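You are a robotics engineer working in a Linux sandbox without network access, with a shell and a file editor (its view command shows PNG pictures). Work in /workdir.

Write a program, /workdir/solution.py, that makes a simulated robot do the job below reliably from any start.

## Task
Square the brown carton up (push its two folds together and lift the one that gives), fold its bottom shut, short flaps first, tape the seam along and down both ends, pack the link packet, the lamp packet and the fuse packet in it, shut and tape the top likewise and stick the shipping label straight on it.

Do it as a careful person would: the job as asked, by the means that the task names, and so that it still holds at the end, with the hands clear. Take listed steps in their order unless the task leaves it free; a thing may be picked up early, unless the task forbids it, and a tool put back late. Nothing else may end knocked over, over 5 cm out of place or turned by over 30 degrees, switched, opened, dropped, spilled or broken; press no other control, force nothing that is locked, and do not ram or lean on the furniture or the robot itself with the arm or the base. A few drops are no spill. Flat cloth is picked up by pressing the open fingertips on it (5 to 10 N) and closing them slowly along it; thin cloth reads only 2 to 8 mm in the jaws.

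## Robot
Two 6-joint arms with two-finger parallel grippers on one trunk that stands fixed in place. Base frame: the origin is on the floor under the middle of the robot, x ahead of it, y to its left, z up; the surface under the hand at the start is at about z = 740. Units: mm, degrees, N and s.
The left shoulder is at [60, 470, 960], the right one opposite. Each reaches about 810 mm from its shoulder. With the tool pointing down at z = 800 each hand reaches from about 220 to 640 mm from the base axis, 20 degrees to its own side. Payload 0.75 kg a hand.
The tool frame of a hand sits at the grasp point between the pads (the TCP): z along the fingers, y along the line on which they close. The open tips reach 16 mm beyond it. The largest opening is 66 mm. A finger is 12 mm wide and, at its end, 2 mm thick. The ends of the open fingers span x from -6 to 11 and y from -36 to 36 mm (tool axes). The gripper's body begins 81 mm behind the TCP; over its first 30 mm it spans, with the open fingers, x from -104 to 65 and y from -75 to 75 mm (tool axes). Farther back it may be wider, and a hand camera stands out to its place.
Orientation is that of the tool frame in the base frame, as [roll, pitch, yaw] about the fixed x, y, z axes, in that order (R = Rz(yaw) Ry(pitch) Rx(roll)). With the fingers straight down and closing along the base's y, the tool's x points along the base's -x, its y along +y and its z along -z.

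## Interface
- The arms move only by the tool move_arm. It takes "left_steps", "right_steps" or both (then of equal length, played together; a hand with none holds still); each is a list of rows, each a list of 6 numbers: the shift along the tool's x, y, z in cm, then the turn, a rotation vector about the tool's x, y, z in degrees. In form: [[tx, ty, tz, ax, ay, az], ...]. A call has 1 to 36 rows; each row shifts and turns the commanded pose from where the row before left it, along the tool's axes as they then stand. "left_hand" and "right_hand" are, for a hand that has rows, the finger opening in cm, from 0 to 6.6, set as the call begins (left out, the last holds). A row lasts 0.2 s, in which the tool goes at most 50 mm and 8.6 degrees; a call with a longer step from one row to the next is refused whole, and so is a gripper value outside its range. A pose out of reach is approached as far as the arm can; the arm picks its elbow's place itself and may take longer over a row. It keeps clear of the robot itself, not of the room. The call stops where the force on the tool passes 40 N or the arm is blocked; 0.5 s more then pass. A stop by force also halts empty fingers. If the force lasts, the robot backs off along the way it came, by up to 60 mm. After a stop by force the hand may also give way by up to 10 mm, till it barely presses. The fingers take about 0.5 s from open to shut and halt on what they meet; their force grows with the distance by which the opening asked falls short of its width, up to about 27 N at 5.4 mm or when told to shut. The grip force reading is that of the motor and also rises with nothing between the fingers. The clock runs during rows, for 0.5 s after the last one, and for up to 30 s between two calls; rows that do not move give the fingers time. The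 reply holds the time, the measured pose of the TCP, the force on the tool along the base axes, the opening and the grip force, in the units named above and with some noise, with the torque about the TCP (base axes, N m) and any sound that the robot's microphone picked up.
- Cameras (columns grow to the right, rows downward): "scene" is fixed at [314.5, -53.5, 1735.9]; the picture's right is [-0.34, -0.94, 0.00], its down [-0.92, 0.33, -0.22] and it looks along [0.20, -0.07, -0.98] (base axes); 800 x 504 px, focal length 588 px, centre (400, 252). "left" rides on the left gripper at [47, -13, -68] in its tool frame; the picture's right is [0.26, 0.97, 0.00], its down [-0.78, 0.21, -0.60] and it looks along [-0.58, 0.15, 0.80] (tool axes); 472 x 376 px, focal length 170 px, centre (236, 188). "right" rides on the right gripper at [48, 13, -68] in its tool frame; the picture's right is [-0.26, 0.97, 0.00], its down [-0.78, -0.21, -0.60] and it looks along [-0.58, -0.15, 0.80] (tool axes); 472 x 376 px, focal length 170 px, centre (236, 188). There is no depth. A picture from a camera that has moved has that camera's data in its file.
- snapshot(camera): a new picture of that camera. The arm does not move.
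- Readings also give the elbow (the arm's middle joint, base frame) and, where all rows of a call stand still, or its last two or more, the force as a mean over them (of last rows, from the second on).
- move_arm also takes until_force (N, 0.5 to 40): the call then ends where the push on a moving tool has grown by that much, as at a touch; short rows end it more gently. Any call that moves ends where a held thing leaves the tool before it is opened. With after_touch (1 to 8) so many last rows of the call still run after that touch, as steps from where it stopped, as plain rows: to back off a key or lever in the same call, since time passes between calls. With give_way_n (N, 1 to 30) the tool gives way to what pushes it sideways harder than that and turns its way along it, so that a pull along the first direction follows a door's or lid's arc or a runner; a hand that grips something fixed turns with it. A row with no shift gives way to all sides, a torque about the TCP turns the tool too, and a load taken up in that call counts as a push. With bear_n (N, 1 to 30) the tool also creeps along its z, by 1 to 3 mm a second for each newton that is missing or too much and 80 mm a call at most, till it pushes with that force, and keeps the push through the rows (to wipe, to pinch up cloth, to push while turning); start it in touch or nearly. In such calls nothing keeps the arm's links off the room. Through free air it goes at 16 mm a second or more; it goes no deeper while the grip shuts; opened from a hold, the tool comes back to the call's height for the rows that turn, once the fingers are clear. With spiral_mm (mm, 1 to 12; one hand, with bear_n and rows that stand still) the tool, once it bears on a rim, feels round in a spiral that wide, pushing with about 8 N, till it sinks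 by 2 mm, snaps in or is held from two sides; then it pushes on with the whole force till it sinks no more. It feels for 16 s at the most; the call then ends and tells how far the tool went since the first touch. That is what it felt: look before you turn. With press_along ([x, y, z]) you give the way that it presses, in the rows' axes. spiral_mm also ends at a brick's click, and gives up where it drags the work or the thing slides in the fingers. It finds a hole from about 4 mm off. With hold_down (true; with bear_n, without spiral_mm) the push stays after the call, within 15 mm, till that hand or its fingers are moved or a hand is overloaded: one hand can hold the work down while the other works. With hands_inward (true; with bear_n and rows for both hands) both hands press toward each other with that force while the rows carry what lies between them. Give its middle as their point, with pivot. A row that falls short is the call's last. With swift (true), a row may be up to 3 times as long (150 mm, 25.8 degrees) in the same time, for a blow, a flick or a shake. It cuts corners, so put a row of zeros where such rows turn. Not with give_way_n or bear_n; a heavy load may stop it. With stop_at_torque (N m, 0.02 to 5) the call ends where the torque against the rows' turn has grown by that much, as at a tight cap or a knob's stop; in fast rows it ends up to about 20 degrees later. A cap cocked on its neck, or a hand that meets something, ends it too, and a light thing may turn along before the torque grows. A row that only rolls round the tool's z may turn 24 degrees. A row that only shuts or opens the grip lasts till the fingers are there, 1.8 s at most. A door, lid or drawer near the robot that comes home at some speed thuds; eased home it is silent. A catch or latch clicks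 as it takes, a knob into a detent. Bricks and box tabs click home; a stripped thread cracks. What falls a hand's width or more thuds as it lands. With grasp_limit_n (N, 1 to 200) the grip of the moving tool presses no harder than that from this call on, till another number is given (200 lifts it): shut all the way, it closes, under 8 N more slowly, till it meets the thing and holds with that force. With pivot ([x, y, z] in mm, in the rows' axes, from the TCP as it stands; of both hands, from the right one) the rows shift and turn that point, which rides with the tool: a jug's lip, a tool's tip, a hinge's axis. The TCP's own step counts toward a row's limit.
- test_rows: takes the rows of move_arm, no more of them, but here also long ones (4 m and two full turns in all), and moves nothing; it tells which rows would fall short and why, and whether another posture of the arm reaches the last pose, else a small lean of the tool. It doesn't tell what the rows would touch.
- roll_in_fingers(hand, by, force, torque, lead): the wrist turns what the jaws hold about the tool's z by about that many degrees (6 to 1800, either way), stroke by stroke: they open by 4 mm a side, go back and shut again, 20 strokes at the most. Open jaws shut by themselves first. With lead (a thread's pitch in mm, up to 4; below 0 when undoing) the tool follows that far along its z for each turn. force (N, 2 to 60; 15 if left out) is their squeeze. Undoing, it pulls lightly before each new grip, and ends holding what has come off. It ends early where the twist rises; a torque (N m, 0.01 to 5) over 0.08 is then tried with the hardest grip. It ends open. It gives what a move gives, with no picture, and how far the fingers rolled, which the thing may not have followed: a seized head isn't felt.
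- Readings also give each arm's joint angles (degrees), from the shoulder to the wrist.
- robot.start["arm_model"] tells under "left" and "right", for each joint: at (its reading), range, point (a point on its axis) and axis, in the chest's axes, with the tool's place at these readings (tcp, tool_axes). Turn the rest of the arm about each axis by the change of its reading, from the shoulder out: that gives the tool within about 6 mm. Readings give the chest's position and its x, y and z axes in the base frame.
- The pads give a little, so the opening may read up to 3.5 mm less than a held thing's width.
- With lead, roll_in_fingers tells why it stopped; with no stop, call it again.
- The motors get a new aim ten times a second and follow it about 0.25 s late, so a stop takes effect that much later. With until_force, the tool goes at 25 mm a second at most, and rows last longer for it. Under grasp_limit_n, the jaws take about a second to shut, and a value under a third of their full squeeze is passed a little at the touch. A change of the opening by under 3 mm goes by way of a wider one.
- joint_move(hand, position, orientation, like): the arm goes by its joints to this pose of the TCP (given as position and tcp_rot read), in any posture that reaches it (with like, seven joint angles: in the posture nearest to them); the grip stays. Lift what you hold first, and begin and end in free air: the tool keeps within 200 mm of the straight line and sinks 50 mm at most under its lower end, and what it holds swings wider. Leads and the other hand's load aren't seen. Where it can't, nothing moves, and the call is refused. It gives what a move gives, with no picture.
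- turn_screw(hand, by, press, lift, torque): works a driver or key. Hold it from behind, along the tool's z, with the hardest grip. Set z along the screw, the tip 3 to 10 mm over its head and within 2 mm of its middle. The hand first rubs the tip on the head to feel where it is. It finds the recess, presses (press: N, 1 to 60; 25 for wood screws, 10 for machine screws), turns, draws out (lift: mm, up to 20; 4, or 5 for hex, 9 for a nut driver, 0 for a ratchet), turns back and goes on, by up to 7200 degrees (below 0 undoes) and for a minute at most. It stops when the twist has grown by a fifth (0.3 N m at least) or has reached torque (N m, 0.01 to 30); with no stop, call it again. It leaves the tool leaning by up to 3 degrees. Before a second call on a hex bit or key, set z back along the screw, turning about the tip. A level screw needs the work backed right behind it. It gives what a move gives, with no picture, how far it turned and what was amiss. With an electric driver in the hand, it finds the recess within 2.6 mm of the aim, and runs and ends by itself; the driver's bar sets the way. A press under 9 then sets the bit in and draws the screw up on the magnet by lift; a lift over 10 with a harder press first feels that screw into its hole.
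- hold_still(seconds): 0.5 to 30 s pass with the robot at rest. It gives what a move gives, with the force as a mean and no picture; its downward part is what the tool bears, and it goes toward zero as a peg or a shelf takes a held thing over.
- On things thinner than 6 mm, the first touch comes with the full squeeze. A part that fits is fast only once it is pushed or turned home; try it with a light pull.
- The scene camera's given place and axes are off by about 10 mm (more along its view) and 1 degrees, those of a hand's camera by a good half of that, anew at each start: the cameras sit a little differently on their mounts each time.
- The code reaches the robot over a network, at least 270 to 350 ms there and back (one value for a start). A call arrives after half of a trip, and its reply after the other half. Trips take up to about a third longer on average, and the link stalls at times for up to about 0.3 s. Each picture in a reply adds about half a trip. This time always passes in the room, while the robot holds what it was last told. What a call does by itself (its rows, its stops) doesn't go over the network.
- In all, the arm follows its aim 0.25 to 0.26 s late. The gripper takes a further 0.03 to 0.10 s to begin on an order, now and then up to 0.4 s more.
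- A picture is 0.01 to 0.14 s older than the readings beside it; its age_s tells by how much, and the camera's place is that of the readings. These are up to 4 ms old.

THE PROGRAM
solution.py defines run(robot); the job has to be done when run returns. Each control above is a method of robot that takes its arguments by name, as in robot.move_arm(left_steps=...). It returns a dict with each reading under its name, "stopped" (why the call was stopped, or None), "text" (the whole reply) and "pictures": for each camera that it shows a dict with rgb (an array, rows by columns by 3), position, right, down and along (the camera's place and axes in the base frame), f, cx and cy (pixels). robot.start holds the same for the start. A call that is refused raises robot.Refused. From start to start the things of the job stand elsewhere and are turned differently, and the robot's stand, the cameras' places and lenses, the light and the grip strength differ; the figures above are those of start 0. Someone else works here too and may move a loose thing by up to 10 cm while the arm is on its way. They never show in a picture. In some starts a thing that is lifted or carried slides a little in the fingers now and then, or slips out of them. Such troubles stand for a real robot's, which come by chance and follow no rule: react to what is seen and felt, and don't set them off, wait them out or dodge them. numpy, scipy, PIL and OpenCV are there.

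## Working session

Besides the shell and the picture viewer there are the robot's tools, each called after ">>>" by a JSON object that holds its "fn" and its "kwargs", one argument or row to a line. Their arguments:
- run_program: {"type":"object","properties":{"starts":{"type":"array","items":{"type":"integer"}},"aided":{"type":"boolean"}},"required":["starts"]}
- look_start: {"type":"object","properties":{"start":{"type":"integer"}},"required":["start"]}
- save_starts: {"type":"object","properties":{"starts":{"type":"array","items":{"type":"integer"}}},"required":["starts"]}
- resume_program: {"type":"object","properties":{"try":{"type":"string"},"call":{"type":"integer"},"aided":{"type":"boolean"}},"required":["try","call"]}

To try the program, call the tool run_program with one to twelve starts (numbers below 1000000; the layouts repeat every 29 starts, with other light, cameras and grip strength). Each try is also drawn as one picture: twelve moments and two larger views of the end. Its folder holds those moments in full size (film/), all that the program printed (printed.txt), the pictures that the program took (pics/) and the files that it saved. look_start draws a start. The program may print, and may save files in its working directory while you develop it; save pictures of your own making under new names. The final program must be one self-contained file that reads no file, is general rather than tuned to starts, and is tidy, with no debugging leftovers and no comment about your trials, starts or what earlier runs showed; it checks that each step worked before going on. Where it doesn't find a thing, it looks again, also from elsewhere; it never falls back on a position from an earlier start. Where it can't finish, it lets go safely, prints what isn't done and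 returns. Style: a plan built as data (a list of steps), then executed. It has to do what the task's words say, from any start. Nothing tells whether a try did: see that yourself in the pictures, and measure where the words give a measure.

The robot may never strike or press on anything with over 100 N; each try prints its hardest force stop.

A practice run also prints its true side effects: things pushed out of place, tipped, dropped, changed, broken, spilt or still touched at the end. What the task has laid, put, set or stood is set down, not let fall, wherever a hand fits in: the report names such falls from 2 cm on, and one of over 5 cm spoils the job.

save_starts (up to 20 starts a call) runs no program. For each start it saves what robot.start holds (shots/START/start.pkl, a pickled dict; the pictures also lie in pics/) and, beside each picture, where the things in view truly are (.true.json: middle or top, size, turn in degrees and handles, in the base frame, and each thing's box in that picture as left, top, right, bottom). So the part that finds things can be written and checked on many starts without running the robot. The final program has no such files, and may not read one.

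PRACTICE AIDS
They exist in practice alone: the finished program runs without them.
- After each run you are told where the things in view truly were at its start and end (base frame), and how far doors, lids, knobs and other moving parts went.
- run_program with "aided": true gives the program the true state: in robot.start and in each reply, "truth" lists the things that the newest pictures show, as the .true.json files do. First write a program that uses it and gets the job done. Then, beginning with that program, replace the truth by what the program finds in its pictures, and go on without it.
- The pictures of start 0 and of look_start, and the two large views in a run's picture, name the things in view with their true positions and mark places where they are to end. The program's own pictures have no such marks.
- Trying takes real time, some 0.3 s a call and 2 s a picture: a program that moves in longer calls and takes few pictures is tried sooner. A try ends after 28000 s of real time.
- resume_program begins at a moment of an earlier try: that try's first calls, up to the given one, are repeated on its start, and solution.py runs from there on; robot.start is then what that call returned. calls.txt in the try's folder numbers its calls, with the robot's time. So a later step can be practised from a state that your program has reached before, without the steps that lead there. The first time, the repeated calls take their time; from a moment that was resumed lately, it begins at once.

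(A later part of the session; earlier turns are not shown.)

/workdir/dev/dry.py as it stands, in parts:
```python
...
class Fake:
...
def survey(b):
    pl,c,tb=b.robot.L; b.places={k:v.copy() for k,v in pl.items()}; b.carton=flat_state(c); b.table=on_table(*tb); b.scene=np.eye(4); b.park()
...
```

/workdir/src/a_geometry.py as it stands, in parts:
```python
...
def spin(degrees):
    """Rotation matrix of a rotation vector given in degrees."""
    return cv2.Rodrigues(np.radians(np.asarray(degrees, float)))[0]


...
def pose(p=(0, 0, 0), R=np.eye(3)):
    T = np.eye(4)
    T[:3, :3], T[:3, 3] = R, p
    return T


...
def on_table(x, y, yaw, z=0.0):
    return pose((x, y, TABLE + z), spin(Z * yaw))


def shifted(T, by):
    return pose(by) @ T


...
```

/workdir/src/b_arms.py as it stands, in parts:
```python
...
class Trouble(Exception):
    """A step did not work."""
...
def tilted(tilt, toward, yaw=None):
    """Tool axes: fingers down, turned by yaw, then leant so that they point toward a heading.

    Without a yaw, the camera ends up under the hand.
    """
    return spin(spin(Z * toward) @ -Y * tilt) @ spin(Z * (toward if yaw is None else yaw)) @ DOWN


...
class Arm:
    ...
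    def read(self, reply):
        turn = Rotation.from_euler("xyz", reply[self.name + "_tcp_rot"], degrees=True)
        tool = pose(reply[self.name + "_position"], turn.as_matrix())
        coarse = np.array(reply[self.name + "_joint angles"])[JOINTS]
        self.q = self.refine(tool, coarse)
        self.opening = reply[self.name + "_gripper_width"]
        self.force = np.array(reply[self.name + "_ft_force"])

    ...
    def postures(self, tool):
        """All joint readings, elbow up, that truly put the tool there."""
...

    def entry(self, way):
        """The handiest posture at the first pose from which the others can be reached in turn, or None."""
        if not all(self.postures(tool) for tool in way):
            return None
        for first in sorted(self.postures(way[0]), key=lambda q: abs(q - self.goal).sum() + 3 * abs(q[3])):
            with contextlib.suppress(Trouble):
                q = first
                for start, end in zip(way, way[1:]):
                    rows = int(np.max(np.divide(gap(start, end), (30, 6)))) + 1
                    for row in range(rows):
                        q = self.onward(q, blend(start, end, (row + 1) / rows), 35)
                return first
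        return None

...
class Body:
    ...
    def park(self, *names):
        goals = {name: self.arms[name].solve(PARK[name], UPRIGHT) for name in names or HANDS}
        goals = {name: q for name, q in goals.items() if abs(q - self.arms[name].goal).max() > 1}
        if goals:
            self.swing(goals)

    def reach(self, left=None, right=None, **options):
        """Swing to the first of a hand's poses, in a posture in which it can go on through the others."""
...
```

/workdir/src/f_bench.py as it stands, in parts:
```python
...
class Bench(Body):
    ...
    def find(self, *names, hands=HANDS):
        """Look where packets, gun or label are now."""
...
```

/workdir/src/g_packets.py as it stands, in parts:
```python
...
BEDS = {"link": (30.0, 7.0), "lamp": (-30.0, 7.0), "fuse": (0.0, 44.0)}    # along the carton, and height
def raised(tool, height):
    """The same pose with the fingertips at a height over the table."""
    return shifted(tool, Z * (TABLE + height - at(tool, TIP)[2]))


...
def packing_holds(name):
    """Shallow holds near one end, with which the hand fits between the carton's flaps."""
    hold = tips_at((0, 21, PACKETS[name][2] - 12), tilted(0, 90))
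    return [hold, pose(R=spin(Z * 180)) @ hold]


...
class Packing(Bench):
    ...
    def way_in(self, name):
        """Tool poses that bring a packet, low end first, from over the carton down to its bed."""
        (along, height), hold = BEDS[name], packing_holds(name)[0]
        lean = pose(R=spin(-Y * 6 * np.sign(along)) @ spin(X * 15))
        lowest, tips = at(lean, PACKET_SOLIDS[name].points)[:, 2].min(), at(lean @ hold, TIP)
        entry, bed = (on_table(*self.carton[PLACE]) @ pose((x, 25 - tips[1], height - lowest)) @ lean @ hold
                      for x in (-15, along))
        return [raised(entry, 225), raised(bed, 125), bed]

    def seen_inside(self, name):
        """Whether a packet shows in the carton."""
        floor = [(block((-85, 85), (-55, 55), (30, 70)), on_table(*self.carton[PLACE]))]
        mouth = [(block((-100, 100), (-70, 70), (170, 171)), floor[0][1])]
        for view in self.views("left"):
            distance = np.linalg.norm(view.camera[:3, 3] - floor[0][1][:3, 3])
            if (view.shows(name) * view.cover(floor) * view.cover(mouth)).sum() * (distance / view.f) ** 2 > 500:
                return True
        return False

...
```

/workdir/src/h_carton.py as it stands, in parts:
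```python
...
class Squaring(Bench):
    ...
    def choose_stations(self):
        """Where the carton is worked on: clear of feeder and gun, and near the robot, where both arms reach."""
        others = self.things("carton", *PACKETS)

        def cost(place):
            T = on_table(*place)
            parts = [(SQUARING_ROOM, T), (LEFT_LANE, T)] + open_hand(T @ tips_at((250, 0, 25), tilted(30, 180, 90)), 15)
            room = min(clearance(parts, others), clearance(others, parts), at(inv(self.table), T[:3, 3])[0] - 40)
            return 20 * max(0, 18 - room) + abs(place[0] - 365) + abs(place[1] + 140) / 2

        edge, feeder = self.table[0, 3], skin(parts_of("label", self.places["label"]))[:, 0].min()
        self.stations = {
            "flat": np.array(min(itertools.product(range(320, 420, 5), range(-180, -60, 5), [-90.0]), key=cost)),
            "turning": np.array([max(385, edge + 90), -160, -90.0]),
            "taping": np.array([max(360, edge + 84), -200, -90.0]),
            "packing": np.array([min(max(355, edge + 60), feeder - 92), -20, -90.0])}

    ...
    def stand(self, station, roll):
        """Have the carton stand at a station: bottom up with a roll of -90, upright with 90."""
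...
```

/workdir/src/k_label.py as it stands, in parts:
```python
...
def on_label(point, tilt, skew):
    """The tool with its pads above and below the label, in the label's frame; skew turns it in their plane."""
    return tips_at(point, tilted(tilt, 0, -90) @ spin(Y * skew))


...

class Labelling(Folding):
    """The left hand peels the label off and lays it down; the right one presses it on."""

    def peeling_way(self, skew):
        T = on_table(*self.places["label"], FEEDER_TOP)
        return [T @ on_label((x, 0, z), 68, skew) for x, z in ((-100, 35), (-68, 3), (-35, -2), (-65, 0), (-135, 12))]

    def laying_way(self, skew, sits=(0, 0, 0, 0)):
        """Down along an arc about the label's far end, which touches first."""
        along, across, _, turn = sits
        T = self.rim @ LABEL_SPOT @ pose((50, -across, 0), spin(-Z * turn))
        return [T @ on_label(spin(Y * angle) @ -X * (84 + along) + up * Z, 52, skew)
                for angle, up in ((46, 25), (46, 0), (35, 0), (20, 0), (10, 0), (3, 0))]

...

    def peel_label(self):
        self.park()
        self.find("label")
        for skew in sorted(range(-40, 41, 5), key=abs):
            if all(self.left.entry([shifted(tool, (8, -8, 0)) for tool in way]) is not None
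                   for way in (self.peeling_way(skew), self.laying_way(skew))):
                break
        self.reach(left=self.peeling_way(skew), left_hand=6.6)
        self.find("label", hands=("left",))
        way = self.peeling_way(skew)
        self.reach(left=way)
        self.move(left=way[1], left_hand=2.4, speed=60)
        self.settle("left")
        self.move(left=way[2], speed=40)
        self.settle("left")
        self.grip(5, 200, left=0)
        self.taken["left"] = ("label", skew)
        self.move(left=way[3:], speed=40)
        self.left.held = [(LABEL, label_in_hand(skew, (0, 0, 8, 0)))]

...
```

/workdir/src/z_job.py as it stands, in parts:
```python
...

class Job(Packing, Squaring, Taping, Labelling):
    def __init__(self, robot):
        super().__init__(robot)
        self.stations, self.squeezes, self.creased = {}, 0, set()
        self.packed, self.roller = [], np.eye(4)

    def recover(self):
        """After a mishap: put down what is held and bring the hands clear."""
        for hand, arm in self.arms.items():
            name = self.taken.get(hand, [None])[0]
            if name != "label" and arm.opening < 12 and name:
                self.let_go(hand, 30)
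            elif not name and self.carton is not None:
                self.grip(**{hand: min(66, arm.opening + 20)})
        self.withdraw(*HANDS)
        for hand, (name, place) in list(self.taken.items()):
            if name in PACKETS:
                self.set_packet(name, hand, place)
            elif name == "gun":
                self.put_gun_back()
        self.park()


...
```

```bash
cd /workdir && python - <<'E'
p='src/g_packets.py'; s=open(p).read()
a=s.index('        (along, height), hold = BEDS[name]'); b=s.index('    def seen_inside')
s=s[:a]+'''        def over(x, side):
            lean = pose(R=spin(-Y * side) @ spin(X * 15))
            lowest, tips = at(lean, PACKET_SOLIDS[name].points)[:, 2].min(), at(lean @ hold, TIP)
            return on_table(*self.carton[PLACE]) @ pose((x, 25 - tips[1], height - lowest)) @ lean @ hold

        (along, height), hold = BEDS[name], packing_holds(name)[0]
        bed = over(along, 6 * np.sign(along))
        return [raised(over(-15, 6), 225), raised(bed, 125), bed]

'''+s[b:]
open(p,'w').write(s)
E
sed -i 's/feeder - 92), -20, -90.0/feeder - 92), -5, -90.0/' src/h_carton.py;  V=1 python dev/dry.py 20 0 9 2>&1 | cut -c1-1200 | tail -12
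```

```text
0 [298.9 274.3   0.1]   link l 0 [321. 224.   0.]   fuse l 0 [393. 224.   0.]   lamp r 38 [321. 104.   0.]   lamp l 0 [465. 225.   0.]   route stick_label:70 32 -3

  from [  57.    46.1   72.9   62.9   28.8 -171.5] [array([  55.8,   41.3,   78.4, -115.6,  -29.4,    6.1])] 504
 FAIL stick the label on the left wrist would have to flip ['stick_label:80', 'move:334', 'onward:12']
9 [245.5 324.2  -0.2]   lamp l 0 [267. 274.  -0.]   route stick_label:70 32 -10

  from [  59.5   44.7   75.4   64.5   26.3 -171.9] [array([  59.2,   43.8,   77.2, -113.8,  -26.2,    6. ])] 508
 FAIL stick the label on the left wrist would have to flip ['stick_label:79', 'move:334', 'onward:12']
```

```bash
cd /workdir && python - <<'E'
p='src/b_arms.py'; s=open(p).read()
s=s.replace('''        for first in sorted(self.postures(way[0]), key=lambda q: abs(q - self.goal).sum() + 3 * abs(q[3])):
''','''        for first in sorted(self.postures(way[0]), key=self.effort):
''')
s=s.replace('''    def entry(self, way):''','''    def effort(self, q):
        """How unhandy a posture is: far from the present one, twisted, or near a joint's limit."""
        return abs(q - self.goal).sum() + 3 * abs(q[3]) + 40 * max(0, abs(q).max() - 145)

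    def entry(self, way):''')
open(p,'w').write(s)
E
V=1 python dev/dry.py 20 0 9 2>&1 | cut -c1-1500 | tail -12
```

```text
0 [298.9 274.3   0.1]   link l 0 [321. 224.   0.]   fuse l 0 [393. 224.   0.]   lamp r 38 [321. 104.   0.]   lamp l 0 [465. 225.   0.]   route stick_label:70 32 -3

  from [  57.    46.1   72.9   62.9   28.8 -171.5] [array([  55.8,   41.3,   78.4, -115.6,  -29.4,    6.1])] 504
 FAIL stick the label on the left wrist would have to flip ['stick_label:80', 'move:338', 'onward:12']
9 [245.5 324.2  -0.2]   lamp l 0 [267. 274.  -0.]   route stick_label:70 32 -10

  from [  59.5   44.7   75.4   64.5   26.3 -171.9] [array([  59.2,   43.8,   77.2, -113.8,  -26.2,    6. ])] 508
 FAIL stick the label on the left wrist would have to flip ['stick_label:79', 'move:338', 'onward:12']
```

```bash
cd /workdir && cat > tmp/t_lab.py <<'E'
import sys; sys.path.insert(0,'/workdir/dev')
from dry import *
r=Fake(0); b=r.b=Job(r); survey(b)
for x in (360,394):
  b.carton=np.r_[x,-200,-90,90,90,[90]*8]
  for s in (-30,-15,0,15,30):
    w=b.laying_way(s); print(x,s,[(round(np.linalg.norm(at(T,-200*Z)-b.left.shoulder)),*[q[3:].round().astype(int).tolist() for q in b.left.postures(T)]) for T in (w[0],w[-1])])
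print([q.round() for q in b.left.postures(b.peeling_way(0)[-1])])
E
python tmp/t_lab.py
```

```text
360 -30 [(637,), (611,)]
360 -15 [(596, [47, 59, -144], [-133, -59, 36]), (567, [58, 49, -163], [-122, -49, 17])]
360 0 [(565, [38, 37, -140], [-142, -37, 40]), (534, [57, 27, -163], [-123, -27, 17])]
360 15 [(547, [8, 21, -111], [-172, -21, 69]), (515, [31, 7, -135], [-149, -7, 45])]
360 30 [(545, [-47, 23, -56], [133, -23, 124]), (514, [-85, 16, -16], [95, -16, 164])]
394 -30 [(657,), (632,)]
394 -15 [(615,), (587, [54, 55, -158], [-126, -55, 22])]
394 0 [(582, [37, 42, -139], [-143, -42, 41]), (551, [53, 32, -160], [-127, -32, 20])]
394 15 [(561, [13, 25, -117], [-167, -25, 63]), (530, [35, 11, -141], [-145, -11, 39])]
394 30 [(555, [-38, 22, -66], [142, -22, 114]), (525, [-77, 13, -26], [103, -13, 154])]
[array([ 59.,  51.,  79., -86.,  59.,  35.]), array([  59.,   51.,   79.,   94.,  -59., -145.])]
```

```bash
cd /workdir && python - <<'E'
p='src/k_label.py'; s=open(p).read()
s=s.replace("tilted(tilt, 0, -90) @ spin(Y * skew)","tilted(tilt, 0, 90) @ spin(Y * skew)")
a=s.index('    def peel_label'); b=s.index('        self.reach(left=self.peeling_way(skew), left_hand=6.6)')
s=s[:a]+'''    def label_skew(self):
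        """The least by which the hand must take the label askew in order to reach it."""
        for skew in sorted(range(-45, 26, 5), key=abs):
            if self.left.entry([shifted(tool, (10, -10, 0)) for tool in self.peeling_way(skew)]) is not None:
                return skew
        raise Trouble("the label is out of reach")

    def peel_label(self):
        self.park()
        self.find("label")
        skew = self.label_skew()
        if abs(skew) > 5:
            self.stations["labelling"] = self.stations["taping"] - skew * Z
            self.stand("labelling", 90)
            self.park()
'''+s[b:]
s=s.replace("class Labelling(Folding):","class Labelling(Folding, Squaring):")
open(p,'w').write(s)
p='src/z_job.py'; s=open(p).read()
s=s.replace("class Job(Packing, Squaring, Taping, Labelling):","class Job(Packing, Taping, Labelling):"); open(p,'w').write(s)
E
python tmp/t_lab.py | head -5; V=1 python dev/dry.py 20 0 7 9 13 2>&1 | cut -c1-1500 | tail -22
```

```text
360 -30 [(544, [-45, 22, 122], [135, -22, -58]), (513, [-85, 15, 163], [95, -15, -17])]
360 -15 [(549, [10, 22, 67], [-170, -22, -113]), (517, [34, 8, 42], [-146, -8, -138])]
360 0 [(570, [38, 38, 40], [-142, -38, -140]), (539, [56, 28, 18], [-124, -28, -162])]
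360 15 [(603, [45, 63, 39], [-135, -63, -141]), (574, [57, 51, 19], [-123, -51, -161])]
360 30 [(645,), (619,)]
0 [298.9 274.3   0.1]   link l 0 [321. 224.   0.]   fuse l 0 [393. 224.   0.]   lamp r 38 [321. 104.   0.]   lamp l 0 [465. 225.   0.]   route stick_label:78 32 -1
 ok 253 calls 712 s cpu 12 [[365.0, -140.0], [389.0, -160.0], [383.0, -200.0], [359.0, -5.0]]
    push_folds:125 lthings -0, push_folds:128 lthings -0, brace:86 lthings -5, overbend:145 lthings -2, overbend:148 lthings -4, carry:196 lthings -10, carry:198 lthings -5, fold_shorts:70 lreach -5, catch_shorts:94 lreach -10, fold_longs:109 lreach -10, fold_longs:115 lreach -5, lay_tape:102 arms -25, lay_tape:102 rreach -4, lay_tape:104 arms -22, lay_tape:104 rreach -4, lay_tape:107 arms -25, lay_tape:107 rreach -2, lay_tape:108 arms -25, lay_tape:109 arms -24, lay_tape:110 arms -24
7 [292.2 271.9  -0.1]   link l 0 [474. 221.  -0.]   lamp l 20 [554. 221.  -0.]   fuse l 0 [314. 222.  -0.]
   left [(510, [39, 39, -64]), (532, [41, 35, -65]), (533, [40, 36, -64]), (544, [41, 41, -68]), (556, [41, 47, -70]), (570, [40, 52, -73]), (584, [39, 59, -74]), (599,), (615,), (615,)]
 FAIL stick the label on the left hand cannot reach all that it has to ['stick_label:74', 'peel_label:54', 'stand:217']
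9 [245.5 324.2  -0.2]   lamp l 0 [267. 274.  -0.]   route stick_label:78 32 -9
 ok 223 calls 639 s cpu 11 [[350.0, -140.0], [385.0, -160.0], [360.0, -200.0], [355.0, -5.0]]
    set_packet:111 lreach -2, set_packet:114 lreach -3, push_folds:125 lthings -0, push_folds:128 lthings -0, overbend:145 lthings -0, carry:196 lthings -2, fold_shorts:70 lreach -1, catch_shorts:94 lreach -6, fold_longs:109 lreach -6, fold_longs:115 lreach -1, lay_tape:102 arms -25, lay_tape:104 arms -22, lay_tape:107 arms -25, lay_tape:108 arms -25, lay_tape:109 arms -24, lay_tape:110 arms -24, carry:201 lthings -1, lay_tape:112 lthings -0, lay_tape:113 lthings -0, lay_tape:114 lthings -0, lay_tape:115 lthings -0, withdraw:398 lthings -0, withdraw:404 lthings -8
13 [200.  273.7  -0.3]   link l 0 [462. 222.  -0.]   lamp l 0 [350. 223.  -0.]   fuse l 0 [246. 223.  -0.] ok 243 calls 687 s cpu 9 [[340.0, -140.0], [385.0, -160.0], [360.0, -200.0], [355.0, -5.0]]
    pick_packet:94 lreach -7, pick_packet:96 lreach -5, pick_packet:97 lreach -4, pick_packet:101 lreach -9, push_folds:125 lthings -0, push_folds:128 lthings -0, overbend:145 lthings -0, lay_tape:102 arms -25, lay_tape:104 arms -22, lay_tape:107 arms -25, lay_tape:108 arms -25, lay_tape:109 arms -24, lay_tape:110 arms -24, carry:201 lthings -2, lay_tape:112 lthings -0, lay_tape:113 lthings -0, lay_tape:114 lthings -0, lay_tape:115 lthings -0, withdraw:398 lthings -0, withdraw:404 lthings -8
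```

```bash
cd /workdir; ls; wc -l src/*.py dev/*.py
```

```text
ck
dev
pics
runs
shots
solution.py
src
start0
tmp
   151 src/a_geometry.py
   407 src/b_arms.py
   218 src/c_vision.py
   105 src/d_things.py
    70 src/e_calibrate.py
   141 src/f_bench.py
   161 src/g_packets.py
   222 src/h_carton.py
   146 src/i_flaps.py
   136 src/j_tape.py
   103 src/k_label.py
    66 src/z_job.py
    75 dev/base.py
    60 dev/dry.py
    40 dev/dry_more.py
    53 dev/exp.py
    27 dev/flaps028.py
    17 dev/geo.py
   195 dev/lib.py
     5 dev/savelayout.py
    33 dev/tape031.py
    23 dev/tape034.py
    27 dev/tape039.py
  2481 total
```

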